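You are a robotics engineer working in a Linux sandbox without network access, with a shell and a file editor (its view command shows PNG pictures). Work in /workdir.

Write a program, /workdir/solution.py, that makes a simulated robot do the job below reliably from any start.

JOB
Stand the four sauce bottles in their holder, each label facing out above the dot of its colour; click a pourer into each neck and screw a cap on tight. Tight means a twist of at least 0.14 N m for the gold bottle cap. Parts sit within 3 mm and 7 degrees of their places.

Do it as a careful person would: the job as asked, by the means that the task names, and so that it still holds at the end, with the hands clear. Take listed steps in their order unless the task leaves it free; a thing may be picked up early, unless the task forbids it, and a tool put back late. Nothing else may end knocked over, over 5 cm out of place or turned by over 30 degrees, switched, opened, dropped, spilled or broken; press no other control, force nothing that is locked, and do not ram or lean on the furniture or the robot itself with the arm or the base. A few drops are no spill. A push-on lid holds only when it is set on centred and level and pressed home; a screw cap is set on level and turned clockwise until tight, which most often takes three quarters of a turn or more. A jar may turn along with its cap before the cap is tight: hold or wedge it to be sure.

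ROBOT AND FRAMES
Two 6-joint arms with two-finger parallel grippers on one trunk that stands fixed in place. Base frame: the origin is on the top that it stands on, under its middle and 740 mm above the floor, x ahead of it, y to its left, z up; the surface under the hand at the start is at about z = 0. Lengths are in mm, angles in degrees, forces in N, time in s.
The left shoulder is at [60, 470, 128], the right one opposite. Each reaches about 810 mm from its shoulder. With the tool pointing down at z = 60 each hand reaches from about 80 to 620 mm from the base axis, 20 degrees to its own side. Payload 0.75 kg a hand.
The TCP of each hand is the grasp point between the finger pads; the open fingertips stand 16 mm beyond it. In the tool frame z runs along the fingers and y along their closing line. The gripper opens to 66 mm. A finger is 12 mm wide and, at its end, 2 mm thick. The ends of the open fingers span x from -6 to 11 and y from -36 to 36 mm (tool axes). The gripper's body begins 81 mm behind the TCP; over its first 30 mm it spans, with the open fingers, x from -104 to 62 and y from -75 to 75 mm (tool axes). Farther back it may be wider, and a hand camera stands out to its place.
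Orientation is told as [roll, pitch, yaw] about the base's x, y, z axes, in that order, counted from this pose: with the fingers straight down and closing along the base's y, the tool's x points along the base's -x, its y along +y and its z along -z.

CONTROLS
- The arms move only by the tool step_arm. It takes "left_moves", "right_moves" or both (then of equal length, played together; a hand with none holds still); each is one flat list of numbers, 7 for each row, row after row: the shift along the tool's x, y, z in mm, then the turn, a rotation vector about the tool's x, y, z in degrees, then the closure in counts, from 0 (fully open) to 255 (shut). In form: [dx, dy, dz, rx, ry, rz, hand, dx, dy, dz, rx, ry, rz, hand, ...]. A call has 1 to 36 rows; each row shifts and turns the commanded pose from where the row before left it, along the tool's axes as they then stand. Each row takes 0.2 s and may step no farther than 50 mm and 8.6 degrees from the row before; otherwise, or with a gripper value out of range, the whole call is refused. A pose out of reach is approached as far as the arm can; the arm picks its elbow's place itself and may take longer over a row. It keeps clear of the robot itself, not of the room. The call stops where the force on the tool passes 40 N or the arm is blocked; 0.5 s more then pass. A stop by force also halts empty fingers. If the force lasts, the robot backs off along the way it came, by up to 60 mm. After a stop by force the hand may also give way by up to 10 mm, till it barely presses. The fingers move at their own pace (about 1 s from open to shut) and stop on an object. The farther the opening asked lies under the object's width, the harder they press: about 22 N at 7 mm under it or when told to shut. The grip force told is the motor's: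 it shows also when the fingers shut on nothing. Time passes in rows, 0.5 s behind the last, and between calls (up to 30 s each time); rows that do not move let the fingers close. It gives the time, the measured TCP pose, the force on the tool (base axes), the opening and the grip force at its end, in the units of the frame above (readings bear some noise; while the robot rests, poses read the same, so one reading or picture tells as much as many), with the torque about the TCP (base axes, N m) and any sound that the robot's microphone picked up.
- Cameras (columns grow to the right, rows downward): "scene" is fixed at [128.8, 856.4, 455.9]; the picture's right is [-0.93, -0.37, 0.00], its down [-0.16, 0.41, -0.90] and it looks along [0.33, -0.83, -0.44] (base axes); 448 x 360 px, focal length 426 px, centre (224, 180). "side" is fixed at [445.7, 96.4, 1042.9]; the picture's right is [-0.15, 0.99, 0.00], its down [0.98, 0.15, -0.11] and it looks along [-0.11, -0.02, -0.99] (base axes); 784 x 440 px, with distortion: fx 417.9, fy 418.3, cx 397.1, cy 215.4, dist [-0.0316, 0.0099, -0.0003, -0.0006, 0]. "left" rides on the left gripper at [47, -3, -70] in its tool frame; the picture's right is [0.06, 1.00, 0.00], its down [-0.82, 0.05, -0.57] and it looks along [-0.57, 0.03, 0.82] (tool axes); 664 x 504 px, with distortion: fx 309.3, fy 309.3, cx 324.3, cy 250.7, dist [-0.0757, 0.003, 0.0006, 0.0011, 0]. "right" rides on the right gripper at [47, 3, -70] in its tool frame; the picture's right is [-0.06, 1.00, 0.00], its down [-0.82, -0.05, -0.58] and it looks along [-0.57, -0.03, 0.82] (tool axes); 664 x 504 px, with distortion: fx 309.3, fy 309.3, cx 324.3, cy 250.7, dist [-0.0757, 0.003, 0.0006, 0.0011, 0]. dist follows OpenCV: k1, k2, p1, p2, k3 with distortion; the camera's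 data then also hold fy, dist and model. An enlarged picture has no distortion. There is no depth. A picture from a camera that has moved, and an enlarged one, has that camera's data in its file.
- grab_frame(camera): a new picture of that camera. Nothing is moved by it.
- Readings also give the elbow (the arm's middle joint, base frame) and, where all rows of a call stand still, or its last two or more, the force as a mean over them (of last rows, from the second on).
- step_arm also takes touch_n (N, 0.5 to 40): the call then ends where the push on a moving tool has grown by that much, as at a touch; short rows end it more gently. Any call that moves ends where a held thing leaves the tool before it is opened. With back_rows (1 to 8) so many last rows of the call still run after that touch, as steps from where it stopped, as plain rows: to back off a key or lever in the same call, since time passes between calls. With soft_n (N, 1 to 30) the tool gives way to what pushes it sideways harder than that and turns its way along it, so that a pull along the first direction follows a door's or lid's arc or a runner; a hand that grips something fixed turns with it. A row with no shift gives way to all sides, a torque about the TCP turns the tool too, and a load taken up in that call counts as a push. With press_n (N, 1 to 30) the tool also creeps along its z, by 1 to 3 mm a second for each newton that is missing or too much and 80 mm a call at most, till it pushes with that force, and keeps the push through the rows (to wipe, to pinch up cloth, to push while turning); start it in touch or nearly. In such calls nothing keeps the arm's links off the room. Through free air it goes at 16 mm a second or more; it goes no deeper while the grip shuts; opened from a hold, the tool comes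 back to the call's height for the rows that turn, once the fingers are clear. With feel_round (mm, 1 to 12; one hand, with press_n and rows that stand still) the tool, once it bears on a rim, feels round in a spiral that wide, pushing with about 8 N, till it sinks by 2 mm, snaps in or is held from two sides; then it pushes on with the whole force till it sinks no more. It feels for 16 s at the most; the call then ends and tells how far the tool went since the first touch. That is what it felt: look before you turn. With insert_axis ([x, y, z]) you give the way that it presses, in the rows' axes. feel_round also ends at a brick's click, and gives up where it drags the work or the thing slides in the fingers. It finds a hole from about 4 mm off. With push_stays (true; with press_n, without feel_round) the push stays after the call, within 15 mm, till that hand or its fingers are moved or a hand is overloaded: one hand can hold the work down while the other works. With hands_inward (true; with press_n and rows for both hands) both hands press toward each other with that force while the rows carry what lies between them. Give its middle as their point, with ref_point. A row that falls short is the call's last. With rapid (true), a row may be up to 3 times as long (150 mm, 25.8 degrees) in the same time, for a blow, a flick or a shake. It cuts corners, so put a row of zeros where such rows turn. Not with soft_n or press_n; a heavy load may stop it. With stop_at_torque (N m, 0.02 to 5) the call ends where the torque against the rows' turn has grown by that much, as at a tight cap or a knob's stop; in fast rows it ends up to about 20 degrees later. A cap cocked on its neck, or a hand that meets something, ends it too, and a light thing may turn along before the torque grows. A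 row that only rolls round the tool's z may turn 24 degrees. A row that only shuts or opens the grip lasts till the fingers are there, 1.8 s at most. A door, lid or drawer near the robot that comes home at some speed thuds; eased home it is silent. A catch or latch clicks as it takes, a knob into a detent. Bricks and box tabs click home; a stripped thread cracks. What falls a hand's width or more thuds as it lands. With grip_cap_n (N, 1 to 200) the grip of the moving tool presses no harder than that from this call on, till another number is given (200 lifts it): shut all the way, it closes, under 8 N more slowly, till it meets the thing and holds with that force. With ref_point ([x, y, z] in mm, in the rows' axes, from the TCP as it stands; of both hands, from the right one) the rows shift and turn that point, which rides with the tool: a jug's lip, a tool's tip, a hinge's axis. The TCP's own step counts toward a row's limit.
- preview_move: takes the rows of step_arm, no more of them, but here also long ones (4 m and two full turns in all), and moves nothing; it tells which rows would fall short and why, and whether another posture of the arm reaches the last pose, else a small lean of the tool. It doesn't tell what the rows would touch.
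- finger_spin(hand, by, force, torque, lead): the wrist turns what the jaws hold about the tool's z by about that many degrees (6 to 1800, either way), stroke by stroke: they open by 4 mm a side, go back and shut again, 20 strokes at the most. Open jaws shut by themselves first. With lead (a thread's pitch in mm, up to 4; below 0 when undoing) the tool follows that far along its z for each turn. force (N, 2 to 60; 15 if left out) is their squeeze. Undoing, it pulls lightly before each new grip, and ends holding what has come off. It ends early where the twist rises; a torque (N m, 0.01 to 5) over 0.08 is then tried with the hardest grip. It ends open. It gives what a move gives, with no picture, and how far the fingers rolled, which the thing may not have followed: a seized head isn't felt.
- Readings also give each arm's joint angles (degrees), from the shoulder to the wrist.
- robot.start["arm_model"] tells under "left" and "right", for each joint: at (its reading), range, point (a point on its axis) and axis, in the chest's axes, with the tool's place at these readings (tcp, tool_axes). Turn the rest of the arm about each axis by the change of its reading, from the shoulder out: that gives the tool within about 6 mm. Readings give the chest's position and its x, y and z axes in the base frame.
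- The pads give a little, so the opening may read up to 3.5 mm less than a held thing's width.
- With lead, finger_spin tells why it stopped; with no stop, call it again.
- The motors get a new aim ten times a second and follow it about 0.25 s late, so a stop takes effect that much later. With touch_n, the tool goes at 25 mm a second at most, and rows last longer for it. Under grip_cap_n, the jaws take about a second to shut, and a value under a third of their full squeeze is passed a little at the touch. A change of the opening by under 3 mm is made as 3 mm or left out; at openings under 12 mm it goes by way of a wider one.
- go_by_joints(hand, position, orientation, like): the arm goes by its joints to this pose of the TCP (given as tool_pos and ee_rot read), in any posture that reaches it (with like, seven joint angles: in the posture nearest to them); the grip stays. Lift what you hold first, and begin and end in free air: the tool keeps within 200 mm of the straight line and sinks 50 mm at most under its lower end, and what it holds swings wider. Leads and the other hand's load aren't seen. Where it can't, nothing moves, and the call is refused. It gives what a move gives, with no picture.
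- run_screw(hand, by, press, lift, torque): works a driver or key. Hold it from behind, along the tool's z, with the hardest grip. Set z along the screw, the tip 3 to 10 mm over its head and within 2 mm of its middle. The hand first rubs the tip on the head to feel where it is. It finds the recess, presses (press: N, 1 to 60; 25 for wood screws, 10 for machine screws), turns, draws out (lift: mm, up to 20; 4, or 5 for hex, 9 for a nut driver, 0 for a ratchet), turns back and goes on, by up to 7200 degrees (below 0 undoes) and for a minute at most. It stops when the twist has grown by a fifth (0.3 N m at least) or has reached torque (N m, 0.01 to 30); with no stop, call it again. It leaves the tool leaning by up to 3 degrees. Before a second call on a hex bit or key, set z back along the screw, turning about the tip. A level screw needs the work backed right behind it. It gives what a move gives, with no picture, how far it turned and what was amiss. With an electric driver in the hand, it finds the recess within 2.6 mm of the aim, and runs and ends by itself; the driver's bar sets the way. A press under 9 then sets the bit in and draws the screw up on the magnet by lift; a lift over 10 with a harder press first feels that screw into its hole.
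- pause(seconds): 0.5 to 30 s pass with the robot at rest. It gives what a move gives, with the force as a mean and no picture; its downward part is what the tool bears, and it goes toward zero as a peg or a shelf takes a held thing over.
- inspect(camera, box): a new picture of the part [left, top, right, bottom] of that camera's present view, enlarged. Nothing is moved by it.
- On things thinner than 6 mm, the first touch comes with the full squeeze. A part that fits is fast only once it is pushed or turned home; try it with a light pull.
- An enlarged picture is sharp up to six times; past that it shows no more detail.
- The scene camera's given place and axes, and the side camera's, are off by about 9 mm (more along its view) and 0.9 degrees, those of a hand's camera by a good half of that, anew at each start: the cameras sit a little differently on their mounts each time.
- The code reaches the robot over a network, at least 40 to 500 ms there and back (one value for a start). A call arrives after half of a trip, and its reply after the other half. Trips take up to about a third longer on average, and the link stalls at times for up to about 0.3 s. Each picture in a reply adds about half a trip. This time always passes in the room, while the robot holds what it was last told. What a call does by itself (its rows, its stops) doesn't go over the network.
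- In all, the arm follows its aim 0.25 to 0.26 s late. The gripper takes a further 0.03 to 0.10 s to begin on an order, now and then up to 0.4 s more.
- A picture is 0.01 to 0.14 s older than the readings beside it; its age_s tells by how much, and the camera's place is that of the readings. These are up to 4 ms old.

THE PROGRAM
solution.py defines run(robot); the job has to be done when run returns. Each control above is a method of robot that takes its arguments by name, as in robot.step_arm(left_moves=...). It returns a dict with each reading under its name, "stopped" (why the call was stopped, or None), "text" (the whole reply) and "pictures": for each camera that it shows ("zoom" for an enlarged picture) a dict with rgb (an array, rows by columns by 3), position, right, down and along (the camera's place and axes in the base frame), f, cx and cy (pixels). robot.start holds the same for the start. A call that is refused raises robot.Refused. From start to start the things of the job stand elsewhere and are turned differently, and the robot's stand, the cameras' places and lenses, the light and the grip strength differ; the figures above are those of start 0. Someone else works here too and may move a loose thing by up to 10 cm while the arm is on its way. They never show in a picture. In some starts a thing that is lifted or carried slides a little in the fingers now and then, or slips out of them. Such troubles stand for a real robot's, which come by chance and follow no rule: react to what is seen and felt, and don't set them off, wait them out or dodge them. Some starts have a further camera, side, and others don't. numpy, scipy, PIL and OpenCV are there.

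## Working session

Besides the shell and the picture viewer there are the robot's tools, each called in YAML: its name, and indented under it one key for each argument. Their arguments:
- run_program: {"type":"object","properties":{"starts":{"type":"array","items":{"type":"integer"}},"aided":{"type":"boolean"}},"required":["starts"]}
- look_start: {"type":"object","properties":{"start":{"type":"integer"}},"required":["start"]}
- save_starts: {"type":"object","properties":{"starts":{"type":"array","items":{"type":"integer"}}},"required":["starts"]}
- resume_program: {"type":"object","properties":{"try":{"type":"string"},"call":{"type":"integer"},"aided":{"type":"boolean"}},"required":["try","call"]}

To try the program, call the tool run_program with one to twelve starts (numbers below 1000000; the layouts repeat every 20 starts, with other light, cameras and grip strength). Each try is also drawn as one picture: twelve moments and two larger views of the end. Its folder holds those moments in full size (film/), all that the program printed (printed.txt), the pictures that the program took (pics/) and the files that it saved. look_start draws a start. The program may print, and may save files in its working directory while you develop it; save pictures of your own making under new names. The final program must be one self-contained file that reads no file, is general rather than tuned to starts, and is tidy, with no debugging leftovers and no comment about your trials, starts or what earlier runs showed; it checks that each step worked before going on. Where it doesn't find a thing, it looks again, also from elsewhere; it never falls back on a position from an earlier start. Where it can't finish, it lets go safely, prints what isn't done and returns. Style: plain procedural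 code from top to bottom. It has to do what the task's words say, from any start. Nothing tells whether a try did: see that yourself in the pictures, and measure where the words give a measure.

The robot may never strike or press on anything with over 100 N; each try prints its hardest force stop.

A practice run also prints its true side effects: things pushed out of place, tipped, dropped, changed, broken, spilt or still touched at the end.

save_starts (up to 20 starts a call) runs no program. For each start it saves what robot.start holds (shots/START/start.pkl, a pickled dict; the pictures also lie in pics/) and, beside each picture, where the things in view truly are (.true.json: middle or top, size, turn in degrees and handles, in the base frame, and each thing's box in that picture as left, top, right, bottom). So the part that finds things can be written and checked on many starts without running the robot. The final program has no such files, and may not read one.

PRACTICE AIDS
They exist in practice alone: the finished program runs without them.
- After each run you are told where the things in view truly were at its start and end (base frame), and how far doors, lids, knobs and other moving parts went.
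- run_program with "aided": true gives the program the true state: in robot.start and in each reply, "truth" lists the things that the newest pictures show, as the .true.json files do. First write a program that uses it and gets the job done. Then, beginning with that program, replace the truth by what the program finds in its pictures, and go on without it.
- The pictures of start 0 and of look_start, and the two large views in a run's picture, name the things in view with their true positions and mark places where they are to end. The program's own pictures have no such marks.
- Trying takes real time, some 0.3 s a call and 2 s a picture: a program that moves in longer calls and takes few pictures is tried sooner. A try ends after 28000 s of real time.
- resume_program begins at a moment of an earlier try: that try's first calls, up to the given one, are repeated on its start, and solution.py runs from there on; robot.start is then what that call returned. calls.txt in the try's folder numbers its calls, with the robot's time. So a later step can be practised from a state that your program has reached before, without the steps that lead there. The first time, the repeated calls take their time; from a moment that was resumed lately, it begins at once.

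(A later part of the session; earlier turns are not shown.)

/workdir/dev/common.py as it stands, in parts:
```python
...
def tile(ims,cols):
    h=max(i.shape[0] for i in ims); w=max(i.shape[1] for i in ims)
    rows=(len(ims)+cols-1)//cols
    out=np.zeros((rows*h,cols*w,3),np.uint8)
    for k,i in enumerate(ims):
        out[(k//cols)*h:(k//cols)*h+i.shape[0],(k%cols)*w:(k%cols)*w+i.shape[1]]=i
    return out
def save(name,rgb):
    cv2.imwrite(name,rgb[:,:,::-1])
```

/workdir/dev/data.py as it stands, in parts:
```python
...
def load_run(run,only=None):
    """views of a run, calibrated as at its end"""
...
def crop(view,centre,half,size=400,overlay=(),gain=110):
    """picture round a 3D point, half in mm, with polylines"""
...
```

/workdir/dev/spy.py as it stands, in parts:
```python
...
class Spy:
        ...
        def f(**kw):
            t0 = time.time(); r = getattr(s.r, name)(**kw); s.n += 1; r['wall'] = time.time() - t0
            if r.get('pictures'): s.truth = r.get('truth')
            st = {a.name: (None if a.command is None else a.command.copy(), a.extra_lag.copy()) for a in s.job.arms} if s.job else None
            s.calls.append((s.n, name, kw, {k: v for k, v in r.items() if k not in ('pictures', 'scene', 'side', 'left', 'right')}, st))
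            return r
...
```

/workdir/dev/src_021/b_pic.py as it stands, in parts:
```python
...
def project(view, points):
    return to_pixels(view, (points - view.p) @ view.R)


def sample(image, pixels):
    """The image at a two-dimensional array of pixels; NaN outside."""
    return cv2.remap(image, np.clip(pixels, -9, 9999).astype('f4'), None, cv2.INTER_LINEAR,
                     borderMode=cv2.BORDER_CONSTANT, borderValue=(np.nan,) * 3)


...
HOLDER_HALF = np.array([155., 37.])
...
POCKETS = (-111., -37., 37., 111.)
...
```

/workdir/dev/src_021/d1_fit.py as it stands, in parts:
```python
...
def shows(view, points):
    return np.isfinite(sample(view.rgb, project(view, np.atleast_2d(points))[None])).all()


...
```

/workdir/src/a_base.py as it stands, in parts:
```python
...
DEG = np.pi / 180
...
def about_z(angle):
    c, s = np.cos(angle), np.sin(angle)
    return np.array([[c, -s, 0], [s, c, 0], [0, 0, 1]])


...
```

```bash
cd /workdir && cat src/c_move.py
```

```text
# ---------------------------------------------------------------- room

# Each kind is a stack of upright boxes: half length, half width, corner radius, top.
SHAPES = {'holder': [(155, 37, 0, 32)], 'full holder': [(155, 37, 0, 32)],
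          'bottle': [(21.5, 21.5, 3, 86), (16, 16, 16, 104)],
          'cap': [(16.5, 16.5, 16.5, 32)], 'pourer': [(13, 13, 13, 12), (7, 7, 7, 23)],
          'fallen bottle': [(52, 21.5, 3, 43)], 'fallen cap': [(16.5, 16.5, 3, 33)], 'fallen pourer': [(13, 13, 8, 26)],
          'post': [(50, 50, 50, 900)], 'shoulder': [(75, 75, 75, 200)], 'wall': [(200, 1000, 0, 900)]}
LEAFLET_HALF, LEAFLET_TOP, LEAFLET_LEAN = 210., 265., 160.
HAND_BOXES = [((-22, 25), (-75, 75), (-104, -76)), ((25, 64), (-12, 12), (-94, -66)),
              ((-122, -20), (-25, 25), (-142, -94)), ((-40, 35), (-28, 28), (-235, -104))]
HAND_BODY = np.array([point for box in HAND_BOXES for point in
                      product(*(np.linspace(low, high, 2 + int((high - low) / 26)) for low, high in box))])
HAND_FLANKS = HAND_BODY[abs(HAND_BODY[:, 1]) > 30]
TRAVEL_HEIGHT = 165.


def make_thing(kind, p, yaw=0.):
    return Record(kind=kind, p=np.array(p, float), yaw=yaw, round=kind in ('cap', 'pourer'), faces=np.zeros(4), tint=None)


def hand_points(opening):
    rise, across, out, side = np.array(list(product((0, 10, 22, 36, 50, 65, 82), (-1, 0, 1), (0, 1), (-1, 1)))).T
    width = opening / 2 + np.where(out, 2 + np.minimum(.39 * rise, 26), .06 * rise)
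    return np.vstack([HAND_BODY, np.column_stack([3 + across * np.minimum(5 + .28 * rise, 26), side * width, 16 - rise])])


def gap_to(thing, points):
    """How far each point is from a thing."""
    x, y, z = ((points - thing.p) @ about_z(thing.yaw)).T
    if thing.kind == 'leaflet':
        face = (z * LEAFLET_LEAN - x * LEAFLET_TOP) / np.hypot(LEAFLET_LEAN, LEAFLET_TOP)
        return np.max([abs(y) - LEAFLET_HALF, face, z - LEAFLET_TOP], 0) - 6
    gaps = []
    for half_x, half_y, radius, top in SHAPES[thing.kind]:
        dx, dy = abs(x) - half_x + radius, abs(y) - half_y + radius
        side = np.hypot(np.maximum(dx, 0), np.maximum(dy, 0)) + np.minimum(np.maximum(dx, dy), 0) - radius
        gaps.append(np.hypot(np.maximum(side, 0), np.maximum(z - top, 0)) + np.minimum(np.maximum(side, z - top), 0))
    return np.min(gaps, 0)


def room_for(points, things):
    return min(gap_to(thing, points).min() for thing in things)


def load_points(arm):
    """Points round the foot of what the hand holds, in the tool's axes."""
    if arm.load is None:
        return np.zeros((0, 3))
    half_x, half_y = SHAPES[arm.load.kind][0][:2]
    return arm.grip.p + np.array(list(product((-half_x, 0, half_x), (-half_y, 0, half_y), (0,)))) @ arm.grip.R.T


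def room_along(job, arm, path, opening, spare=()):
    """The least gap between the hand with its load and anything not spared, over a list of readings."""
    shape = np.vstack([hand_points(opening), load_points(arm)])
    points = np.vstack([p + shape @ R.T for p, R in (tool_pose(arm, q) for q in path)])
    others = [thing for thing in job.things if not any(thing is other for other in (arm.load, *spare))]
    return room_for(points, others)


# ---------------------------------------------------------------- moving

# How far each joint's command stays ahead of its reading after a move down or up its range,
# and how that grows with each metre that the wrist is out from the shoulder.
LAG = np.array([[-.12, -.3, -.75, -.2, -.17, -.2], [.12, .55, .05, .2, .17, .2]]) * DEG
LAG_BY_REACH = np.array([[0, -4.4, 0, 0, 0, 0], [0, -1.7, 0, 0, 0, 0]]) * DEG
LAG_RANGE = np.array([.1, .9, .5, .1, .2, .1]) * DEG
FAST, SLOW = 40., 10.


def closure(opening):
    return float(np.clip(255 * (1 - opening / 66), 0, 255))


def step(arm, rows, **options):
    moves = [float(value) for row in rows for value in (*row, closure(arm.opening))]
    reply = take_readings(arm, arm.robot.step_arm(**{arm.name + '_moves': moves}, **options))
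    if reply['stopped'] or 'press_n' in options or any('out of reach' in key for key in reply):
        arm.command = None
    return reply


def set_opening(arm, opening):
    arm.opening = opening
    return step(arm, np.zeros((2, 6)))


def subdivide(path, limit):
    """The same way through joint space in steps of limited size."""
    result = [path[0]]
    for a, b in zip(path, path[1:]):
        result += list(np.linspace(a, b, 2 + int(abs(b - a).max() / limit))[1:])
    return np.array(result)


def rows_through(arm, commands, speed):
    """Rows that lead through these joint commands, starting and ending gently."""
    commands = subdivide(commands, 2 * DEG)

    def rows_between(angles):
        poses = [forward(arm, q) for q in angles]
        return np.array([[*R.T @ (p2 - p), *turn_vector(R.T @ R2) / DEG] for (p, R), (p2, R2) in zip(poses, poses[1:])])

    fine = rows_between(commands)
    cost = np.maximum(np.linalg.norm(fine[:, :3], axis=1) / speed, np.linalg.norm(fine[:, 3:], axis=1) / min(8, speed / 2))
    cost = np.r_[0, np.cumsum(cost + 1e-6)]
    shares = np.r_[.5, np.ones(int(np.ceil(max(cost[-1] - 1, 0)))), .5]
    marks = np.r_[0, np.cumsum(shares)] * cost[-1] / shares.sum()
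    return rows_between(np.column_stack([np.interp(marks, cost, joint) for joint in commands.T]))


def lags(arm, q):
    reach = UPPER_ARM[0] * np.cos(q[1]) + UPPER_ARM[2] * np.sin(q[1]) + FOREARM * np.sin(q[1] + q[2])
    return LAG + LAG_BY_REACH * reach / 1000 + arm.extra_lag


def play(arm, commands, speed):
    """Send a list of joint commands that begins with the present one."""
    rows = np.vstack([rows_through(arm, commands, speed), np.zeros((1 + (speed < FAST), 6))])
    arm.command = None if arm.command is None else commands[-1]
    for first in range(0, len(rows), 36):
        reply = step(arm, rows[first:first + 36])
        if reply['stopped']:
            raise Trouble(f'the {arm.name} arm was stopped: {reply["stopped"]}')


def present_command(arm):
    return arm.q + lags(arm, arm.q).mean(0) if arm.command is None else arm.command


def follow(arm, path, speed=FAST, free=True):
    """Lead the arm through a list of readings, each joint's command running ahead by its lag.

    A move in free air also tells how large the lags really are.
    """
    commands, last, run = [present_command(arm)], arm.q, np.zeros(6)
    for q in path:
        move = np.where(abs(q - last) > .02 * DEG, q - last, 0)
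        commands.append(q + np.where(move == 0, commands[-1] - last, np.choose(move > 0, lags(arm, q))))
        commands[-1][2] = max(commands[-1][2], STRAIGHT + 16.5 * DEG)
        last, run = q, np.where(run * move < 0, 0, run) + move
    play(arm, commands, speed)
    if free and speed < FAST and arm.command is not None and last[2] > 42 * DEG:
        driven = np.array([run < -DEG, run > DEG])
        arm.extra_lag = np.clip(arm.extra_lag + .5 * driven * (last - arm.q), -LAG_RANGE, LAG_RANGE)


def find_command(arm):
    """After a stop or a press the arm's aim is unknown; a move by joints in free air sets it anew."""
    if arm.command is None:
        command = np.clip(present_command(arm), JOINT_LOW - DEG, JOINT_HIGH + DEG)
        p, R = forward(arm, command)
        angles = Rotation.from_matrix(R @ READ_AXES).as_euler('xyz', degrees=True)
        like = np.insert(command * [-arm.side, 1, 1, -arm.side, 1, -arm.side] / DEG, 2, 0)
        with suppress(arm.robot.Refused):
            take_readings(arm, arm.robot.go_by_joints(hand=arm.name, position=p.tolist(), orientation=angles.tolist(),
                                                      like=like.tolist()))
            arm.command = command


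def joints_leaning(arm, p, R, most):
    """Readings for a pose, leaning the fingers outward by up to most where it is too far."""
    axis = np.cross(unit((p - arm.shoulder) * [1, 1, 0]), UP)
    for lean in np.arange(0, most + 1e-6, DEG):
        q = joints_for(arm, p, turn(axis * lean) @ R)
        if q is not None:
            return q
    return None


def straight(arm, start, end, R, most=0.):
    """Readings along a straight line, or None if part of it is out of reach."""
    path = [joints_leaning(arm, p, R, most) for p in np.linspace(start, end, 2 + int(np.linalg.norm(end - start) / 15))]
    return None if any(q is None for q in path) else path


def rise(job, arm):
    """Go straight up till the fingers and their load clear everything on the table."""
    p, R = tool_pose(arm)
    lowest = (p + np.vstack([hand_points(66), load_points(arm)]) @ R.T)[:, 2].min()
    if lowest < TRAVEL_HEIGHT - 15:
        axis, path = np.cross(unit((p - arm.shoulder) * [1, 1, 0]), UP), []
        for height in np.linspace(0, TRAVEL_HEIGHT - lowest, 2 + int((TRAVEL_HEIGHT - lowest) / 15))[1:]:
            for lean in np.arange(30) * DEG:
                q = inverse(arm, p + UP * height - arm.foot_error, turn(axis * lean) @ R) - arm.joint_errors
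                if q[2] > min(JOINT_LOW[2], arm.q[2]):
                    break
            path.append(q)
        follow(arm, path, FAST / 2)
    find_command(arm)


def travel(job, arm, path):
    """Go high up to the start of a list of readings, past the leaflet if need be, and then along it."""
    rise(job, arm)

    def drawn_in(q):
        return np.r_[q[0], -8 * DEG, 82 * DEG, 0, 100 * DEG, q[5]]

    here, there = arm.q, path[0]
    ways = [[there], [drawn_in((here + there) / 2), there], [drawn_in(here), drawn_in(there), there]]
    rooms = [min(room_along(job, arm, subdivide([here] + way, 4 * DEG), 66), 20) for way in ways]
    way = ways[int(np.argmax(np.array(rooms) - [0, 2, 4]))]
    follow(arm, list(subdivide([here] + way, 10 * DEG)[1:]) + list(path[1:]))


def park(job, arm):
    goal = joints_for(arm, arm.shoulder + [270, 10 * arm.side, 172], downward(np.pi))
    if abs(goal - arm.q)[:3].max() > 8 * DEG:
        travel(job, arm, [goal])


def move_to(arm, p, R, speed=SLOW, free=True):
    path = straight(arm, tool_pose(arm)[0], p, R, 28 * DEG)
    if path is None:
        raise Trouble(f'a place is out of the {arm.name} arm\'s reach')
    follow(arm, path[1:], speed, free)


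def trim(arm, point, target, sideways, upward):
    """Bring a point that rides with the tool to a target, within these tolerances.

    The shoulder sticks too much for small turns, so the lighter joints make them.
    """
    def place(q):
        p, R = tool_pose(arm, q)
        return p + R @ point

    for _ in range(5):
        miss = target - place(arm.q)
        if np.hypot(*miss[:2]) < sideways and abs(miss[2]) < upward or np.linalg.norm(miss) > 14:
            break
        slopes = np.array([place(arm.q + change) - place(arm.q) for change in np.eye(6) * 1e-3]).T * 1e3
        used = [0 if abs(miss @ unit(slopes[:, 0])) > 2.5 else 3, 4] + [2] * int(abs(miss[2]) > upward)
        turns, command = np.zeros(6), present_command(arm)
        turns[used] = np.linalg.solve(slopes[:len(used), used], miss[:len(used)])
        way = np.sign(turns) * (abs(turns) * np.linalg.norm(slopes, axis=0) > .6 * sideways)
        lead = way * (arm.q + np.choose(way > 0, lags(arm, arm.q)) - command)
        play(arm, [command, command + way * (abs(turns) + np.clip(lead, 0, DEG))], SLOW)
    return target - place(arm.q)


# ---------------------------------------------------------------- looking

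ALL_ROUND = np.arange(0, 360, 15) * DEG
ROUND_FROM_FRONT = ALL_ROUND[np.argsort(abs(ALL_ROUND - np.pi))]
CLEAR_RAY = np.array([-np.sin(11 * DEG), 0, np.cos(11 * DEG)])


def snap(arm):
    return make_view(arm, arm.robot.grab_frame(camera=arm.name)['pictures'][arm.name])


def hide_fingers(view, opening=66.):
    """A copy of the view with the fingers blanked out."""
    p, R = tool_pose(view.arm, view.q)
    fingers, rgb = hand_points(opening)[len(HAND_BODY):], view.rgb.copy()
    fingers = fingers[(p + fingers @ R.T - view.p) @ view.R[:, 2] > 8]
    for side in (-1, 1):
        pixels = project(view, p + fingers[fingers[:, 1] * side > 0] @ R.T)
        corners = np.vstack([pixels + rim for rim in product((-5, 5), repeat=2)]).astype('i4')
        cv2.fillConvexPoly(rgb, cv2.convexHull(corners), (np.nan,) * 3)
    return Record(**{**vars(view), 'rgb': rgb})


def snap_enlarged(arm, target, radius):
    """An enlarged picture of what lies within radius of a point."""
    given = arm.robot.start['pictures'][arm.name]
    whole = Record(arm=arm, q=arm.q, f=given['f'], centre=np.array([given['cx'], given['cy']]), dist=np.zeros(5))
    place_view(whole)
    size = np.array(given['rgb'].shape[1::-1])
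    half = size / size[1] * np.clip(1.2 * radius * whole.f / ((target - whole.p) @ whole.R[:, 2]), 42, size[1] / 2)
    middle = np.clip(project(whole, target), half, size - half)
    reply = arm.robot.inspect(camera=arm.name, box=[int(edge) for edge in np.r_[middle - half, middle + half]])
    return make_view(arm, reply['pictures']['zoom'])


def make_way(job, arm):
    """Park the other arm."""
    park(job, job.arms[arm is job.arms[0]])


def in_sight(job, eye, points, spare):
    """Whether nothing on the table stands between an eye and these points."""
    rays = (points + (eye - points) * np.linspace(0, 1, 50)[:, None, None] ** 2).reshape(-1, 3)
    return room_for(rays, [thing for thing in job.things if thing is not spare]) > 1


def look_sideways(job, target, radius, worth):
    """Take an enlarged picture of a place from the side, from wherever worth(eye) is greatest."""
    options = []
    for arm, yaw, distance in product(job.arms, ALL_ROUND, (150, 220, 320, 440)):
        eye = np.r_[(target + heading(yaw) * distance)[:2], TRAVEL_HEIGHT + 100]
        q = joints_for(arm, eye - downward(yaw) @ arm.mount[0], downward(yaw))
        if q is not None and apart(eye, arm.shoulder) > 170:
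            options.append((worth(eye), abs(q - arm.q)[[0, 1, 5]] @ [.06, .03, .02], arm, q))
    for value, _, arm, q in sorted(options, key=lambda option: option[1] - option[0]):
        if value > 0 and room_along(job, arm, [q], 66) > 25:
            make_way(job, arm)
            arm.opening = 66.
            travel(job, arm, [q])
            return snap_enlarged(arm, target, radius)
    return None


def viewpoint(job, arm, target, eye, yaws):
    """Readings that put the camera at eye with the target clear of the fingers, for the first yaw that works."""
    for yaw in yaws:
        R = swing(downward(yaw) @ CLEAR_RAY, unit(target - eye)) @ downward(yaw)
        q = joints_for(arm, eye - R @ arm.mount[0], R)
        if q is not None and q[4] > 35 * DEG and room_along(job, arm, [q], 66) > 25:
            return q
    return None


def look_down(job, arm, target, distance, yaws, aside=0., slant=0., radius=None):
    """Take a picture of a place from above, or from nearer the shoulder where that is out of reach.

    With a radius, the picture is enlarged.
    """
    toward = unit((arm.shoulder - target) * [1, 1, 0])
    inward = heading(-arm.side * JOINT_HIGH[0] + arm.side * np.pi / 2)
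    for slope, shift in sorted(product(np.arange(slant, 1.7, .1), np.arange(0, 1, .2)), key=sum):
        eye = target + distance * unit(UP + toward * slope + np.cross(UP, toward) * aside + inward * shift)
        eye = target + (eye - target) * max(1, (TRAVEL_HEIGHT + 90 - target[2]) / (eye - target)[2])
        q = viewpoint(job, arm, target, eye, yaws)
        if q is not None:
            make_way(job, arm)
            arm.opening = 66.
            travel(job, arm, [q])
            return snap_enlarged(arm, target, radius) if radius else snap(arm)
    return None


def scan(job, aside=0.):
    """Pictures of the whole table, taken with both hands."""
    places = ((130, 330), (130, 80), (340, 80), (560, 80), (560, 380), (340, 380))
    views = [look_down(job, arm, np.array([x, y * arm.side, 0.]), 400, [np.pi + aside], aside, .35 * (x > 500))
             for arm in job.arms for x, y in places]
    return [view for view in views if view]


def survey(job):
    """Look the table over and calibrate both arms on the holder; gives the pictures."""
    for arm in job.arms:
        find_command(arm)
    views = scan(job)
    fits = [fit for view in views for fit in spot_holder([view])]
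    if not fits:
        raise Trouble('the holder was not found')
    rough = max(fits, key=lambda fit: fit.count)
    place, across = np.median([fit.p for fit in fits], 0) * [1, 1, 0], bearing(rough.R[:, 1])
    for arm in job.arms[::-1]:
        own = across + np.pi * (heading(across) @ (place - arm.shoulder) > 0)
        for distance, aside, slant, twist in ((270, -.45, 0, 0), (260, 0, .6, 0), (270, .45, 0, 0), (270, 0, 0, np.pi)):
            view = look_down(job, arm, place, distance, own + twist + np.array([0, .4, -.4, .8, -.8]), aside, slant)
            if view:
                views.append(view)
                fits += spot_holder([view])
    fingers = [spot_fingers(arm, [view for view in views if view.arm is arm]) for arm in job.arms]
    place, yaw = adjust_arms(job.arms, fits, fingers)
    for view in views:
        place_view(view)
    job.holder = make_thing('holder', place, yaw)
    job.things.append(job.holder)
    return views
```

```bash
cd /workdir && cat src/a_base.py src/b_pic.py
```

```text
"""Stand four sauce bottles in their holder, click a pourer into each neck and screw a cap on.

Lengths are in mm and angles in radians. A pose is a position and a rotation matrix.
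"""
from contextlib import suppress
from itertools import permutations, product
from types import SimpleNamespace as Record

import cv2
import numpy as np
from scipy.optimize import least_squares
from scipy.spatial.transform import Rotation

DEG = np.pi / 180
UP = np.array([0., 0., 1.])


class Trouble(Exception):
    """A step did not work out."""


class Lost(Trouble):
    """A thing is no longer where it was last seen."""


# ---------------------------------------------------------------- geometry

def about_z(angle):
    c, s = np.cos(angle), np.sin(angle)
    return np.array([[c, -s, 0], [s, c, 0], [0, 0, 1]])


def about_y(angle):
    c, s = np.cos(angle), np.sin(angle)
    return np.array([[c, 0, s], [0, 1, 0], [-s, 0, c]])


def turn(vector):
    return cv2.Rodrigues(np.array(vector, float))[0]


def turn_vector(R):
    return Rotation.from_matrix(R).as_rotvec()


def unit(vector):
    return vector / np.maximum(np.linalg.norm(vector, axis=-1, keepdims=True), 1e-9)


def swing(start, end):
    """The smallest rotation that takes one direction into another."""
    axis = np.cross(start, end)
    return turn(unit(axis) * np.arctan2(np.linalg.norm(axis), start @ end))


def wrap(angle, period=2 * np.pi):
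    return (angle + period / 2) % period - period / 2


def heading(angle):
    return np.array([np.cos(angle), np.sin(angle), 0.])


def bearing(vector):
    return np.arctan2(vector[1], vector[0])


def apart(a, b):
    """Distance seen from above."""
    return np.hypot(a[0] - b[0], a[1] - b[1])


def downward(yaw, lean=0.):
    """Tool axes: fingers down, camera side toward yaw, leaning about the closing line."""
    return about_z(yaw) @ about_y(lean) @ np.diag([1., -1., -1.])


# ---------------------------------------------------------------- arm model

UPPER_ARM = np.array([59.55, 0., 300.])
FOREARM = 300.
WRIST_TO_TCP = 199.8
STRAIGHT = np.arctan2(UPPER_ARM[0], UPPER_ARM[2])
JOINT_LOW = np.array([-74.5, -95, 31, -120, 20, -168]) * DEG
JOINT_HIGH = np.array([74.5, 66, 165, 120, 122, 168]) * DEG
WAIST_OUTWARD = 64 * DEG
READ_AXES = np.diag([-1., 1., -1.])


def forward(arm, q):
    """Tool pose for waist, shoulder, elbow, forearm roll, wrist pitch and wrist roll."""
    upper = about_z(q[0]) @ about_y(q[1])
    fore = upper @ about_y(q[2])
    R = fore @ about_z(q[3]) @ about_y(q[4]) @ about_z(q[5])
    return arm.shoulder + upper @ UPPER_ARM + fore[:, 2] * FOREARM + R[:, 2] * WRIST_TO_TCP, R


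def inverse(arm, p, R):
    """Joint angles for a tool pose; the elbow is straight where the pose is too far."""
    wrist = p - R[:, 2] * WRIST_TO_TCP - arm.shoulder
    upper = np.linalg.norm(UPPER_ARM)
    bend = np.arccos(np.clip((wrist @ wrist - upper ** 2 - FOREARM ** 2) / (2 * upper * FOREARM), -1, 1))
    lift = (np.arctan2(np.hypot(wrist[0], wrist[1]), wrist[2]) - STRAIGHT
            - np.arctan2(FOREARM * np.sin(bend), upper + FOREARM * np.cos(bend)))
    rest = (about_z(bearing(wrist)) @ about_y(lift + bend + STRAIGHT)).T @ R
    return np.array([bearing(wrist), lift, bend + STRAIGHT, np.arctan2(rest[1, 2], rest[0, 2]),
                     np.arccos(np.clip(rest[2, 2], -1, 1)), np.arctan2(rest[2, 1], -rest[2, 0])])


def tool_pose(arm, q=None):
    """The true pose of the tool, now or at the readings q."""
    p, R = forward(arm, (arm.q if q is None else q) + arm.joint_errors)
    return p + arm.foot_error, R


def joints_for(arm, p, R):
    """The readings at which the tool truly has this pose, or None if it is out of reach."""
    q = inverse(arm, p - arm.foot_error, R) - arm.joint_errors
    return q if (q > JOINT_LOW).all() and (q < JOINT_HIGH).all() and q[0] * arm.side < WAIST_OUTWARD else None


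def read_pose(reply, name):
    R = Rotation.from_euler('xyz', reply[name + '_ee_rot'], degrees=True).as_matrix() @ READ_AXES
    return np.array(reply[name + '_tool_pos'], float), R


def make_arm(robot, name, side):
    arm = Record(robot=robot, name=name, shoulder=np.array([60., 470. * side, 128.]), side=side,
                 joint_errors=np.zeros(6), foot_error=np.zeros(3), command=None, extra_lag=np.zeros((2, 6)),
                 opening=66., load=None, widths=(0, 0), table=None, failed=[])
    take_readings(arm, robot.start)
    p, R = read_pose(robot.start, name)
    picture = robot.start['pictures'][name]
    arm.given_mount = R.T @ (picture['position'] - p), R.T @ camera_axes(picture)
    arm.mount = arm.given_mount
    return arm


def take_readings(arm, reply):
    arm.q = inverse(arm, *read_pose(reply, arm.name))
    arm.width = reply[arm.name + '_grip_width']
    return reply


# ---------------------------------------------------------------- pictures

def camera_axes(picture):
    u, _, vt = np.linalg.svd(np.column_stack([picture['right'], picture['down'], picture['along']]))
    return u @ vt


def make_view(arm, picture):
    """A hand camera's picture, with colours relative to the table's."""
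    view = Record(arm=arm, q=arm.q.copy(), f=np.array([picture['f'], picture.get('fy', picture['f'])]),
                  centre=np.array([picture['cx'], picture['cy']]) - .5,
                  dist=np.array(picture.get('dist', np.zeros(5)), float))
    rgb = cv2.GaussianBlur(picture['rgb'].astype('f4'), (0, 0), .7) + 8
    red, blue = tints(rgb)
    if arm.table is None:
        green = (red < -.06) & (blue < -.05) & (blue > -.45) & (rgb[..., 1] > 45)
        arm.table = np.array([np.median(red[green]), 0, np.median(blue[green])], 'f4')
    table = np.hypot(red - arm.table[0], blue - arm.table[2]) < .08
    level = np.median(rgb[..., 1][table]) if table.mean() > .02 else np.median(rgb[..., 1])
    view.rgb = rgb / (level * np.exp(arm.table))
    place_view(view)
    return view


def place_view(view):
    p, R = tool_pose(view.arm, view.q)
    view.p, view.R = p + R @ view.arm.mount[0], R @ view.arm.mount[1]


def tints(rgb):
    return np.log(rgb[..., 0] / rgb[..., 1]), np.log(rgb[..., 2] / rgb[..., 1])


def to_pixels(view, local):
    """Pixels of points that are given in the camera's axes."""
    depth = np.maximum(local[..., 2], 1e-3)
    x, y = local[..., 0] / depth, local[..., 1] / depth
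    r2 = np.minimum(x * x + y * y, 4)
    k1, k2, p1, p2, k3 = view.dist
    radial = 1 + r2 * (k1 + r2 * (k2 + r2 * k3))
    bent = [x * radial + 2 * p1 * x * y + p2 * (r2 + 2 * x * x), y * radial + p1 * (r2 + 2 * y * y) + 2 * p2 * x * y]
    return np.stack(bent, -1) * view.f + view.centre


def project(view, points):
    return to_pixels(view, (points - view.p) @ view.R)


def sample(image, pixels):
    """The image at a two-dimensional array of pixels; NaN outside."""
    return cv2.remap(image, np.clip(pixels, -9, 9999).astype('f4'), None, cv2.INTER_LINEAR,
                     borderMode=cv2.BORDER_CONSTANT, borderValue=(np.nan,) * 3)


def is_table(rgb):
    return (np.hypot(*tints(rgb)) < .13) & (rgb[..., 1] > .4) & (rgb[..., 1] < 1.5)


def is_wood(rgb):
    red, blue = tints(rgb)
    return (red > .22) & (red < .95) & (blue > -.7) & (blue < 0) & (rgb[..., 1] > .2)


def is_white(rgb):
    red, blue = tints(rgb)
    return (red > .05) & (red < .5) & (blue > .03) & (blue < .5) & (rgb[..., 1] > 1.1)


def is_gold(rgb):
    red, blue = tints(rgb)
    return (red > .05) & (blue < -.3)


def is_anything(rgb):
    return rgb[..., 1] > 0


def is_dark(rgb):
    return rgb[..., 1] < .8


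def redder(inner, outer):
    return inner[..., 0] - inner[..., 1] - outer[..., 0] + outer[..., 1]


def brighter(inner, outer):
    return inner[..., 1] - outer[..., 1]


def darker(inner, outer):
    return outer[..., 1] - inner[..., 1]


# ---------------------------------------------------------------- fitting outlines

def line(start, end, count, look):
    """Outline points along a line; seen from the camera, the inside lies on its left."""
    start, end = np.array(start, float), np.array(end, float)
    points = start + np.outer(.06 + .88 * (np.arange(count) + .5) / count, end - start)
    return points, np.tile(unit(end - start), (count, 1)), look


def edge_frames(view, points, tangents):
    pixels = project(view, points)
    along = unit(project(view, points + tangents) - pixels)
    return pixels, along, np.column_stack([-along[:, 1], along[:, 0]])


def find_edges(view, points, tangents, look, width):
    """Seek an edge within width pixels of each point; gives its pixel (NaN if none) and normal.

    look holds a measure of the contrast across the edge and a test for either side.
    """
    contrast, inside, outside = look
    pixels, along, normal = edge_frames(view, points, tangents)
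    steps = np.arange(-width - 2, width + 2.1, .5)
    across = pixels[:, None] + normal[:, None] * steps[:, None]
    profile = sum(sample(view.rgb, across + along[:, None] * k) for k in (-1, 0, 1)) / 3
    fall = contrast(profile[:, 2:-4], profile[:, 4:-2])
    before, here, after = fall[:, :-2], fall[:, 1:-1], fall[:, 2:]
    good = (here >= before) & (here >= after) & (here > .04) & inside(profile[:, :-8]) & outside(profile[:, 8:])
    pick = np.arange(len(points)), np.where(good, here, 0).argmax(1)
    shift = steps[4:-4][pick[1]] + .25 * (before - after)[pick] / ((before - 2 * here + after)[pick] - 1e-9)
    return pixels + normal * np.where(good[pick], shift, np.nan)[:, None], normal


def fit_outline(view, outline, p, R, spread, widths):
    """Move a model from the pose p, R until its outline lies on the view's edges.

    spread tells how far it may shift and turn along its own axes. Gives None if too little is seen.
    """
    x, prior = np.zeros(6), np.diag(1 / np.maximum(spread, 1e-5) ** 2)
    for width in widths:
        at, axes = p + R @ x[:3], R @ turn(x[3:])
        parts = [part for part in outline(axes.T @ (view.p - at)) if len(part[0])]
        found = [find_edges(view, at + a @ axes.T, t @ axes.T, look, width) for a, t, look in parts]
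        points, pixels, normal = (np.vstack(items) for items in (list(zip(*parts))[0], *zip(*found)))
        seen = np.isfinite(pixels[:, 0])
        if seen.sum() < 8:
            return None
        points, pixels, normal = points[seen], pixels[seen], normal[seen]

        def misses(x):
            return ((project(view, p + (x[:3] + points @ turn(x[3:]).T) @ R.T) - pixels) * normal).sum(1)

        for _ in range(4):
            miss = misses(x)
            slope = np.array([misses(x + step) - miss for step in np.eye(6) * 1e-4]).T * 1e4
            weighted = slope.T * 4 / (1 + (6 * miss / width) ** 2)
            x = x - np.linalg.solve(weighted @ slope + prior, weighted @ miss + prior @ x)
    close = abs(misses(x)) < .35 * widths[-1]
    return Record(p=p + R @ x[:3], R=R @ turn(x[3:]), view=view, count=close.sum(), share=close.sum() / len(seen),
                  points=points[close], pixels=pixels[close], normal=normal[close])


HOLDER_HALF = np.array([155., 37.])
HOLDER_TOP = 32.
POCKETS = (-111., -37., 37., 111.)
POCKET_HALF = 22.3
POCKET_FLOOR = 10.


def sides(half_x, half_y, x=0.):
    """The sides of a rectangle, counterclockwise: start, end and outward direction."""
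    corners = np.array([[x - half_x, -half_y, 0], [x + half_x, -half_y, 0], [x + half_x, half_y, 0], [x - half_x, half_y, 0]])
    return [(a, b, np.cross(unit(b - a), UP)) for a, b in zip(corners, np.roll(corners, -1, 0))]


def holder_outline(eye):
    rim, crease, parts = (redder, is_wood, is_table), (brighter, is_wood, is_wood), []
    for a, b, out in sides(*HOLDER_HALF):
        count, facing = int(np.linalg.norm(b - a) / 5), (eye - a) @ out / eye[2]
        parts.append(line(a + UP * HOLDER_TOP * (facing < 0), b + UP * HOLDER_TOP * (facing < 0), count, rim))
        if facing > .15:
            parts.append(line(a + UP * HOLDER_TOP, b + UP * HOLDER_TOP, count, crease))
    for x in POCKETS:
        for a, b, out in sides(POCKET_HALF, POCKET_HALF, x):
            facing = (a - eye) @ out / eye[2]
            if .18 < facing < 1.5:
                parts.append(line(b + UP * 30, a + UP * 30, 8, crease))
                points, tangents, _ = line(a + UP * POCKET_FLOOR, b + UP * POCKET_FLOOR, 8, crease)
                mouth = points + (eye - points) * 22 / eye[2]
                open_to_view = abs((mouth - (a + b) / 2) @ tangents[0]) < POCKET_HALF - 3
                parts.append((points[open_to_view], tangents[open_to_view], crease))
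    return parts


def finger_outline(eye):
    """The edges of the open fingertips in the tool's axes."""
    look, parts = (darker, is_dark, is_anything), []
    for s in (-1, 1):
        near, far, outer = np.array([8., 33.2 * s, 16]), np.array([-1.7, 33.2 * s, 16]), np.array([8., 35.1 * s, 16])
        rise_far, rise_outer = np.array([-.29, .06 * s, -1]), np.array([.27, .2 * s, -1])
        for a, b in ((outer + 16 * rise_outer, outer + 3 * rise_outer), (near + [-1.5, 0, 0], far + [1.5, 0, 0]),
                     (far + 4 * rise_far, far + 30 * rise_far)):
            parts.append(line(*(a, b)[::s], 9, look))
    return parts


# ---------------------------------------------------------------- maps of the table

CELL = 3.
GRID = np.stack([*np.meshgrid(np.arange(-30, 790, CELL), np.arange(-640, 640, CELL), indexing='ij')], -1)
GRID = np.dstack([GRID, np.zeros(GRID.shape[:2])])


def from_above(view, height, grid=GRID):
    """The view laid onto the level plane at this height, one pixel to a cell of the grid."""
    return sample(view.rgb, project(view, grid + UP * height))


def stencil(size, cell, yaw=0.):
    """The coordinates of the cells round a middle one, along turned axes."""
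    x, y = (np.indices((2 * size + 1,) * 2) - size) * cell
    return x * np.cos(yaw) + y * np.sin(yaw), y * np.cos(yaw) - x * np.sin(yaw)


def stands_out(plan, inner, outer):
    """For each cell, the plan's mean under one stencil less its mean under the rest of another."""
    kernel = inner / inner.sum() - (outer & ~inner) / max((outer & ~inner).sum(), 1)
    return cv2.filter2D(plan.astype('f4'), -1, kernel.astype('f4'), borderType=cv2.BORDER_CONSTANT)


def votes(views, height, test, grid=GRID):
    """For each cell at this height, the share of the views in which it passes a colour test."""
    plans = np.array([from_above(view, height, grid) for view in views])
    return test(plans).sum(0) / np.maximum(np.isfinite(plans[..., 1]).sum(0), 1)


def spot_holder(views, doubt=1., least=90):
    """Seek a wooden bar with table all round; gives its fit in each view that shows at least so many edge points.

    doubt scales how far the views may err in height and tilt.
    """
    grid, best = GRID[::2, ::2], (.8 if len(views) == 1 else .5, None, None)
    wood = votes(views, HOLDER_TOP - 8, is_wood, grid) - votes(views, HOLDER_TOP - 8, is_table, grid)
    for yaw in np.arange(0, 180, 5) * DEG:
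        x, y = stencil(32, 2 * CELL, yaw)
        score = stands_out(wood, *((abs(x) < HOLDER_HALF[0] + rim) & (abs(y) < HOLDER_HALF[1] + rim) for rim in (0, 24)))
        if score.max() > best[0]:
            best = score.max(), grid.reshape(-1, 3)[score.argmax()], yaw
    if best[1] is None:
        return []
    spread = [30, 30, 20 * doubt, .1 * doubt, .1 * doubt, .1]
    fits = [fit_outline(view, holder_outline, best[1], about_z(best[2]), spread, (12, 8, 6, 4, 3, 2, 2)) for view in views]
    return [fit for fit in fits if fit and fit.count > least and fit.share > least / 260]


# ---------------------------------------------------------------- calibration

def spot_fingers(arm, views):
    """The fingertips' edges in a blend of views, where they alone never show the table's green."""
    blend, green = Record(**vars(views[0])), np.exp(arm.table) * [-.5, 1, -.5]
    shade = np.percentile([np.clip(view.rgb @ green / green.sum(), 0, 1.2) for view in views], 70, axis=0)
    blend.rgb = np.dstack([shade] * 3).astype('f4')
    blend.p, blend.R = arm.given_mount
    points, tangents = (np.vstack(items) for items in list(zip(*finger_outline(None)))[:2])
    inward = unit(np.cross(unit(blend.p - points), tangents))
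    shifts = np.array(list(product(np.arange(-21, 22, 1.5), np.arange(-15, 16, 1.5), np.arange(-18, 19, 3.))))
    inside, outside = (sample(blend.rgb, project(blend, shifts[:, None] + points + inward * s)) for s in (1.2, -1.2))
    shift = shifts[np.nansum((outside - inside)[..., 1], 1).argmax()]
    fit = fit_outline(blend, finger_outline, shift, np.eye(3), [5, 5, 8, .01, .01, .01], (8, 6, 4, 3, 2))
    return fit if fit and fit.share > .7 else None


def adjust_arms(arms, fits, fingers):
    """Find the joint and camera errors that bring all fits of the holder into one pose.

    Gives the holder's place and yaw.
    """
    yaw = bearing(max(fits, key=lambda fit: fit.count).R[:, 0])
    place = np.median([fit.p for fit in fits], 0)
    flips = [about_z(np.pi * (fit.R[:, 0] @ heading(yaw) < 0)) for fit in fits]
    spread = np.r_[np.array([1.5, .6, .6, 4, 3, 4, .5, .5, .5]) * DEG, 7, 7, 7, 4, 4, 3]

    def misses(x):
        for arm, own in zip(arms, x[3:].reshape(2, -1) * spread):
            arm.joint_errors, arm.foot_error = own[:6], own[12:]
            arm.mount = arm.given_mount[0] + own[9:12], turn(own[6:9]) @ arm.given_mount[1]
        at, axes, result = np.r_[place[:2] + x[:2] * 50, 0], about_z(yaw + x[2] * .1), []
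        for fit, flip in zip(fits, flips):
            place_view(fit.view)
            result.append(((project(fit.view, at + fit.points[::3] @ (axes @ flip).T) - fit.pixels[::3]) * fit.normal[::3]).sum(1))
        for arm, fit in zip(arms, fingers):
            if fit:
                fit.view.p, fit.view.R = arm.mount
                result.append(((project(fit.view, fit.points) - fit.pixels) * fit.normal).sum(1))
        return result

    x = np.zeros(3 + 2 * len(spread))
    for loss in ('soft_l1', 'cauchy'):
        x = least_squares(lambda x: np.concatenate(misses(x) + [x * .7]), x, loss=loss, f_scale=1.5, max_nfev=25).x
    misses(x)
    return np.r_[place[:2] + x[:2] * 50, 0], yaw + x[2] * .1
```

```bash
cd /workdir && cat src/d1_fit.py; cat mk.sh dev/build.py; head -20 runs/024_start97/say.txt | cut -c1-220
```

```text
# ---------------------------------------------------------------- close looks

def contour(half, power, count):
    """Points round a circle (power 2) or a rounded square, with their outward directions."""
    angles = (np.arange(count) + .5) * 2 * np.pi / count
    rays = np.column_stack([np.cos(angles), np.sin(angles), 0 * angles])
    points = rays * half / (abs(rays) ** power).sum(1, keepdims=True) ** (1 / power)
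    return points, unit(np.sign(rays) * abs(rays) ** (power - 1))


def circle(radius, height, count, look, eye=UP, least=-2., most=2.):
    """A level circle, or the part of it whose outward direction faces an eye by between least and most."""
    points, out = contour(radius, 2, count)
    facing = out @ unit(eye * [1, 1, 0])
    keep = (facing > least) & (facing < most)
    return points[keep] + UP * height, np.cross(UP, out[keep]), look


def paler(inner, outer):
    return inner[..., 2] - outer[..., 2]


def deeper(inner, outer):
    return outer[..., 2] - inner[..., 2]


def yellower(inner, outer):
    return tints(outer)[1] - tints(inner)[1]


def shinier(inner, outer):
    return np.maximum(inner[..., 0] - outer[..., 0], yellower(inner, outer) / 2)


def dimmer(inner, outer):
    return np.log(outer[..., 1] / inner[..., 1])


def unlike(inner, outer):
    ratio = np.log(inner / outer)
    return np.linalg.norm(ratio - .9 * ratio.mean(-1, keepdims=True), axis=-1) * 1.5


PALE, DEEP, YELLOW, SHINY, DIM, UNLIKE = ((contrast, is_anything, is_anything) for contrast
                                          in (paler, deeper, yellower, shinier, dimmer, unlike))


def neck_outline(eye):
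    return [circle(12.85, 104, 40, PALE), circle(9.45, 103, 30, DEEP), circle(16.15, 89.8, 40, PALE, eye, .1)]


def pourer_outline(eye):
    return [circle(13, 10.6, 36, PALE), circle(3.3, 23, 20, DEEP)]


def cap_outline(eye):
    return [circle(15.7, 32, 48, SHINY), circle(16.2, 0, 40, YELLOW, eye, 20 / (1 + np.hypot(*eye[:2])))]


def held_neck_outline(eye):
    return neck_outline(eye) + [circle(16.15, 85.9, 40, PALE, eye, .4)]


def held_pourer_outline(eye):
    return [circle(13, 8.8, 56, UNLIKE, eye, .15), circle(3.38, 23, 28, DIM)]


def held_cap_outline(eye):
    return [circle(15.7, 31.7, 48, YELLOW, eye, most=-.2), circle(15.8, 31.7, 32, SHINY, eye, 0),
            circle(16.3, 0, 48, YELLOW, eye, .3)]


OUTLINES = {'bottle': neck_outline, 'pourer': pourer_outline, 'cap': cap_outline}
HELD_OUTLINES = {'bottle': held_neck_outline, 'pourer': held_pourer_outline, 'cap': held_cap_outline}
# How well an outline has to match to prove a part, and to follow one that is known to be there.
CLEAR_MATCH = {'bottle': .38, 'pourer': .7, 'cap': .55}
LEAST_MATCH = {'bottle': .24, 'pourer': .4, 'cap': .42}


def shows(view, points):
    return np.isfinite(sample(view.rgb, project(view, np.atleast_2d(points))[None])).all()


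def shrunk(view, p):
    """The view scaled down, if need be, to three pixels for a mm at p."""
    factor = 3 * np.linalg.norm(p - view.p) / view.f[0]
    if factor > .8:
        return view
    rgb = cv2.resize(view.rgb, None, fx=factor, fy=factor, interpolation=cv2.INTER_AREA)
    return Record(**{**vars(view), 'rgb': rgb, 'f': view.f * factor, 'centre': (view.centre + .5) * factor - .5})


def match(view, outline, places, R):
    """How well an outline lies on the view's edges at each of these places, from 0 to 1."""
    middle, scores = places.mean(0), []
    for points, tangents, (contrast, inside, outside) in outline(R.T @ (view.p - middle)):
        if len(points):
            normal = edge_frames(view, middle + points @ R.T, tangents @ R.T)[2]
            pixels = project(view, places[:, None] + points @ R.T)
            inner, outer = sample(view.rgb, pixels - 1.5 * normal), sample(view.rgb, pixels + 1.5 * normal)
            scores.append(np.clip(contrast(inner, outer) / .25, -.5, 1) * inside(inner) * outside(outer))
    return np.nan_to_num(np.hstack(scores)).mean(1)


def seek_outline(view, outline, p, R, reach, spread):
    """Seek an outline within reach of a pose, along the pose's axes, and fit it there."""
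    step = max(1., np.linalg.norm(view.p - p) / 260)
    places = p + np.array(list(product(*(np.arange(-(size // step), size // step + 1) * step for size in reach)))) @ R.T
    fit = fit_outline(view, outline, places[match(view, outline, places, R).argmax()], R, spread, (3, 2, 2))
    if fit:
        fit.score = match(view, outline, fit.p[None], fit.R)[0]
    return fit


def seek_part(view, kind, p, reach, rise=0.):
    """The fit of an upright part within reach of a place and within rise of its height, or None."""
    view = shrunk(view, p + UP * SHAPES[kind][-1][3])
    fit = seek_outline(view, OUTLINES[kind], p, np.eye(3), (reach, reach, rise * (rise > 3)), [3, 3, rise, 0, 0, 0])
    return fit if fit and fit.score > LEAST_MATCH[kind] else None


def seek_held(view, kind, pivot, R, foot, reach):
    """The fit of a held part that may have slid by up to reach or swung about the closing line, or None.

    R has its z along the part and its y along the closing line; foot is told in these axes from the pivot.
    """
    def outline(eye):
        return [(foot + points, tangents, look) for points, tangents, look in HELD_OUTLINES[kind](eye - foot)]

    top = pivot + R @ (foot + UP * SHAPES[kind][-1][3])
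    if unit(view.p - top) @ R[:, 2] < .25 or not shows(view, top):
        return None
    view = shrunk(view, top)
    best = seek_outline(view, outline, pivot, R, (4, 1, reach), [3, .7, 3, 0, .003, 0])
    least = max(best.score + .15 if best else 0, .55)
    for tilt in np.r_[-9:0, 1:10] * 4 * DEG if least < .78 else ():
        fit = seek_outline(view, outline, pivot, R @ about_y(tilt), (5, 0, reach), [3, .7, 3, 0, .03, 0])
        if fit and fit.score > least:
            best, least = fit, fit.score
    return best if best and best.score > .4 else None


def bottle_yaw(views, p):
    """The yaw of a bottle but for quarter turns: the direction that most edges round its neck take."""
    x, y = stencil(64, .5)
    yaws, counts = np.arange(180) * .5 * DEG, np.zeros(180)
    for view in views:
        plan = np.log(sample(view.rgb, project(view, p + np.dstack([x, y, 72 + 0 * x]))))
        slope_x, slope_y = np.nan_to_num(np.gradient(cv2.GaussianBlur(plan, (0, 0), 1.2), axis=(0, 1)))
        eye, keep, angle = view.p - p, np.hypot(x, y) < 30, np.arctan2(slope_y, slope_x)
        for height, radius in ((88, 16.5), (96, 15), (104, 14)):
            scale = (eye[2] - 72) / (eye[2] - height)
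            keep &= np.hypot(x - eye[0] * (1 - scale), y - eye[1] * (1 - scale)) > radius * scale
        level = abs(np.cos(angle - np.arctan2(y - eye[1], x - eye[0])[..., None])) > .12
        weight = np.minimum(np.hypot(slope_x, slope_y), .08) ** 2 * keep[..., None] * level
        counts += np.bincount(np.round(angle / yaws[1]).astype(int).ravel() % 180, weight.ravel(), 180)
    return yaws[(np.exp(20 * np.cos(4 * (yaws[:, None] - yaws))) @ counts).argmax()]
#!/bin/bash
# mk.sh [plain|--ck file]
cd /workdir
if [ "$1" = plain ]; then python3 dev/build.py src/*.py; else python3 dev/build.py src/*.py dev/spy.py dev/watch.py "$@"; fi
import sys,base64
# build.py file... [--ck runs/x/ck_N.pkl]
a=sys.argv[1:];ck=None
if '--ck' in a: i=a.index('--ck');ck=a[i+1];a=a[:i]+a[i+2:]
s=''.join(('\nRESUME_FLAG=1\n' if ck and 'watch' in f else '')+open('/workdir/'+f).read() for f in a)
if ck: s+='\nRESUME_AT=%s\nRESUME_STATE=%r\n'%(ck.split('_')[-1][:-4],base64.b64encode(open(ck,'rb').read()))
compile(s,'solution.py','exec');open('/workdir/solution.py','w').write(s)
45 survey [392.32  29.81   0.  ] 145.55 shift [ 3.32 -2.19  0.  ]
45 stock h(392,30) l(567,116) w(985,0) w(0,918) w(0,-833) b(444,364) b(578,-177) b(531,417) b(385,-151) p(218,367) p(272,313) p(254,186) p(443,186) c(484,-135) c(471,-209) c(525,-267) c(165,-71)
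47 dots 145.55 [2 1 0 3]
47 == done [0 0 0 0] clock 101.30
47 PICK holder left [392.32  29.81   0.  ] lean 0 cost 6
49   locate holder [392.87  29.7   -0.25] [206 0.76] err [ 0.6 -0.1 -0.2] tilt 0 dyaw -0
51   locate holder [392.38  29.84  -0.22] [132 0.49] err [ 0.1  0.  -0.2] tilt 0 dyaw -0
52   trim [ 0.18 -0.28  0.04] 0
53   closed 29.00 32.90
60   let go at [346.59  -9.41  -0.82] [6.60 -12.40 -2.40]
64   locate holder [346.97  -9.46  -1.02] [204 0.80] err [-0.3 -0.3 -1. ] tilt 0 dyaw -1
64 == done [0 0 0 0] clock 134.40
68 label [443.45 365.7    0.  ] [ 0.6 -0.6 -0.6 -0.6] [1.28 0.22] err [2.1 0.9 0. ] tilt 0 dyaw 0
71 label [ 578.23 -176.86   -0.  ] [ 0.55 -0.54  0.    0.  ] [ 0.5  -0.18] err [-1.1 -1.7 -0. ] tilt 0 dyaw -2
76 label [530.57 417.95   0.  ] [ 0.   -0.6  -1.2  -0.51] [0.25 0.38] err [2.2 0.1 0. ] tilt 0 dyaw 2
79 label [ 386.45 -151.35    0.  ] [ 0.36  0.    0.   -0.6 ] [ 0.35 -1.39] err [ 0.1 -0.2  0. ] tilt 0 dyaw -2
79 PICK bottle left [530.57 417.95   0.  ] lean 0 cost 4
82   locate bottle [530.48 417.58   0.  ] 0.98 err [ 2.2 -0.2  0. ] tilt 0 dyaw -0
84   locate bottle [530.24 417.04   1.54] 0.98 err [ 1.9 -0.8  1.5] tilt 0 dyaw -0
88   trim [0.75 0.58 1.17] 3
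```

```bash
cd /workdir && cat > /tmp/dots.py <<'EOF'
exec(open('/workdir/dev/data.py').read())
import sys
def dots_of(run, show=False):
    say=open(f'/workdir/runs/{run}/say.txt').read()
    m=re.search(r'(\d+) dots (\S+) \[(.*)\]',say); n=int(m[1]); yaw=float(m[2])*DEG
    s=re.search(r'survey \[(.*?)\]',say); p=np.array(s[1].split(),float)
    job,views=load_run(run,only=range(n+1))
    R=about_z(yaw); ims=[]
    patch = np.array(list(product((-3, 0, 3, -20, -17, 17, 20), (0,), (-2, 0, 2)))) @ R.T
    out=[]
    for k in range(4):
        dot=p+R@[POCKETS[k],-HOLDER_HALF[1],16]
        def q(v): return 309*max((v.p-dot)@-R[:,1],0)/np.sum((v.p-dot)**2)*v.f[0]/309*shows(v,dot+patch)
        vs=sorted(views,key=q)[::-1][:4]
        for v in vs:
            c=np.log(sample(v.rgb,project(v,dot+patch)[None])[0]); d=np.median(c[:9],0)-np.median(c[9:],0)
            out.append((k,v.n,q(v),d[::2]-d[1],d[1]))
            if show: ims.append(crop(v,dot,40,240,[(dot+patch,(255,0,255))]))
    if show: save('/workdir/view/dots.png',tile(ims,4))
    return m[3],out
if __name__=='__main__':
    o,out=dots_of(sys.argv[1],True)
    print(o)
    for r in out: print(r[0],r[1],'%.2f'%r[2],r[3],'%.2f'%r[4])
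EOF
python3 /tmp/dots.py 024_start97; cat dev/common.py | head -30
```

```text
2 1 0 3
0 47 1.12 [0.06 0.18] -0.42
0 15 0.21 [0.02 0.15] -0.35
0 11 0.20 [0.03 0.1 ] -0.36
0 5 0.04 [ 0. -0.] -0.00
1 47 1.28 [0.83 0.47] -0.64
1 39 0.35 [0.65 0.34] -0.49
1 15 0.24 [0.68 0.37] -0.58
1 5 0.05 [ 0.08 -0.05] 0.23
2 47 1.38 [-0.09  0.25] 0.44
2 39 0.32 [-0.04 -0.68] 0.32
2 15 0.28 [-0.06 -0.8 ] 0.39
2 5 0.06 [0.03 0.02] 0.00
3 15 0.31 [-0.57  0.93] -0.43
3 39 0.26 [-0.39  0.76] -0.34
3 5 0.07 [ 0.01 -0.  ] -0.01
3 41 0.05 [-0.11  0.26] -0.23
import pickle, json, glob, numpy as np, cv2
def load(n):
    s=pickle.load(open(f'/workdir/shots/{n}/start.pkl','rb'))
    things=[]
    for f in sorted(glob.glob(f'/workdir/shots/{n}/pics/*.true.json')):
        for t in json.load(open(f))['things']:
            if not any(t['name']==u['name'] and t['centre']==u['centre'] for u in things):
                things.append(t)
    return s,things
def tile(ims,cols):
    h=max(i.shape[0] for i in ims); w=max(i.shape[1] for i in ims)
    rows=(len(ims)+cols-1)//cols
    out=np.zeros((rows*h,cols*w,3),np.uint8)
    for k,i in enumerate(ims):
        out[(k//cols)*h:(k//cols)*h+i.shape[0],(k%cols)*w:(k%cols)*w+i.shape[1]]=i
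    return out
def save(name,rgb):
    cv2.imwrite(name,rgb[:,:,::-1])
```

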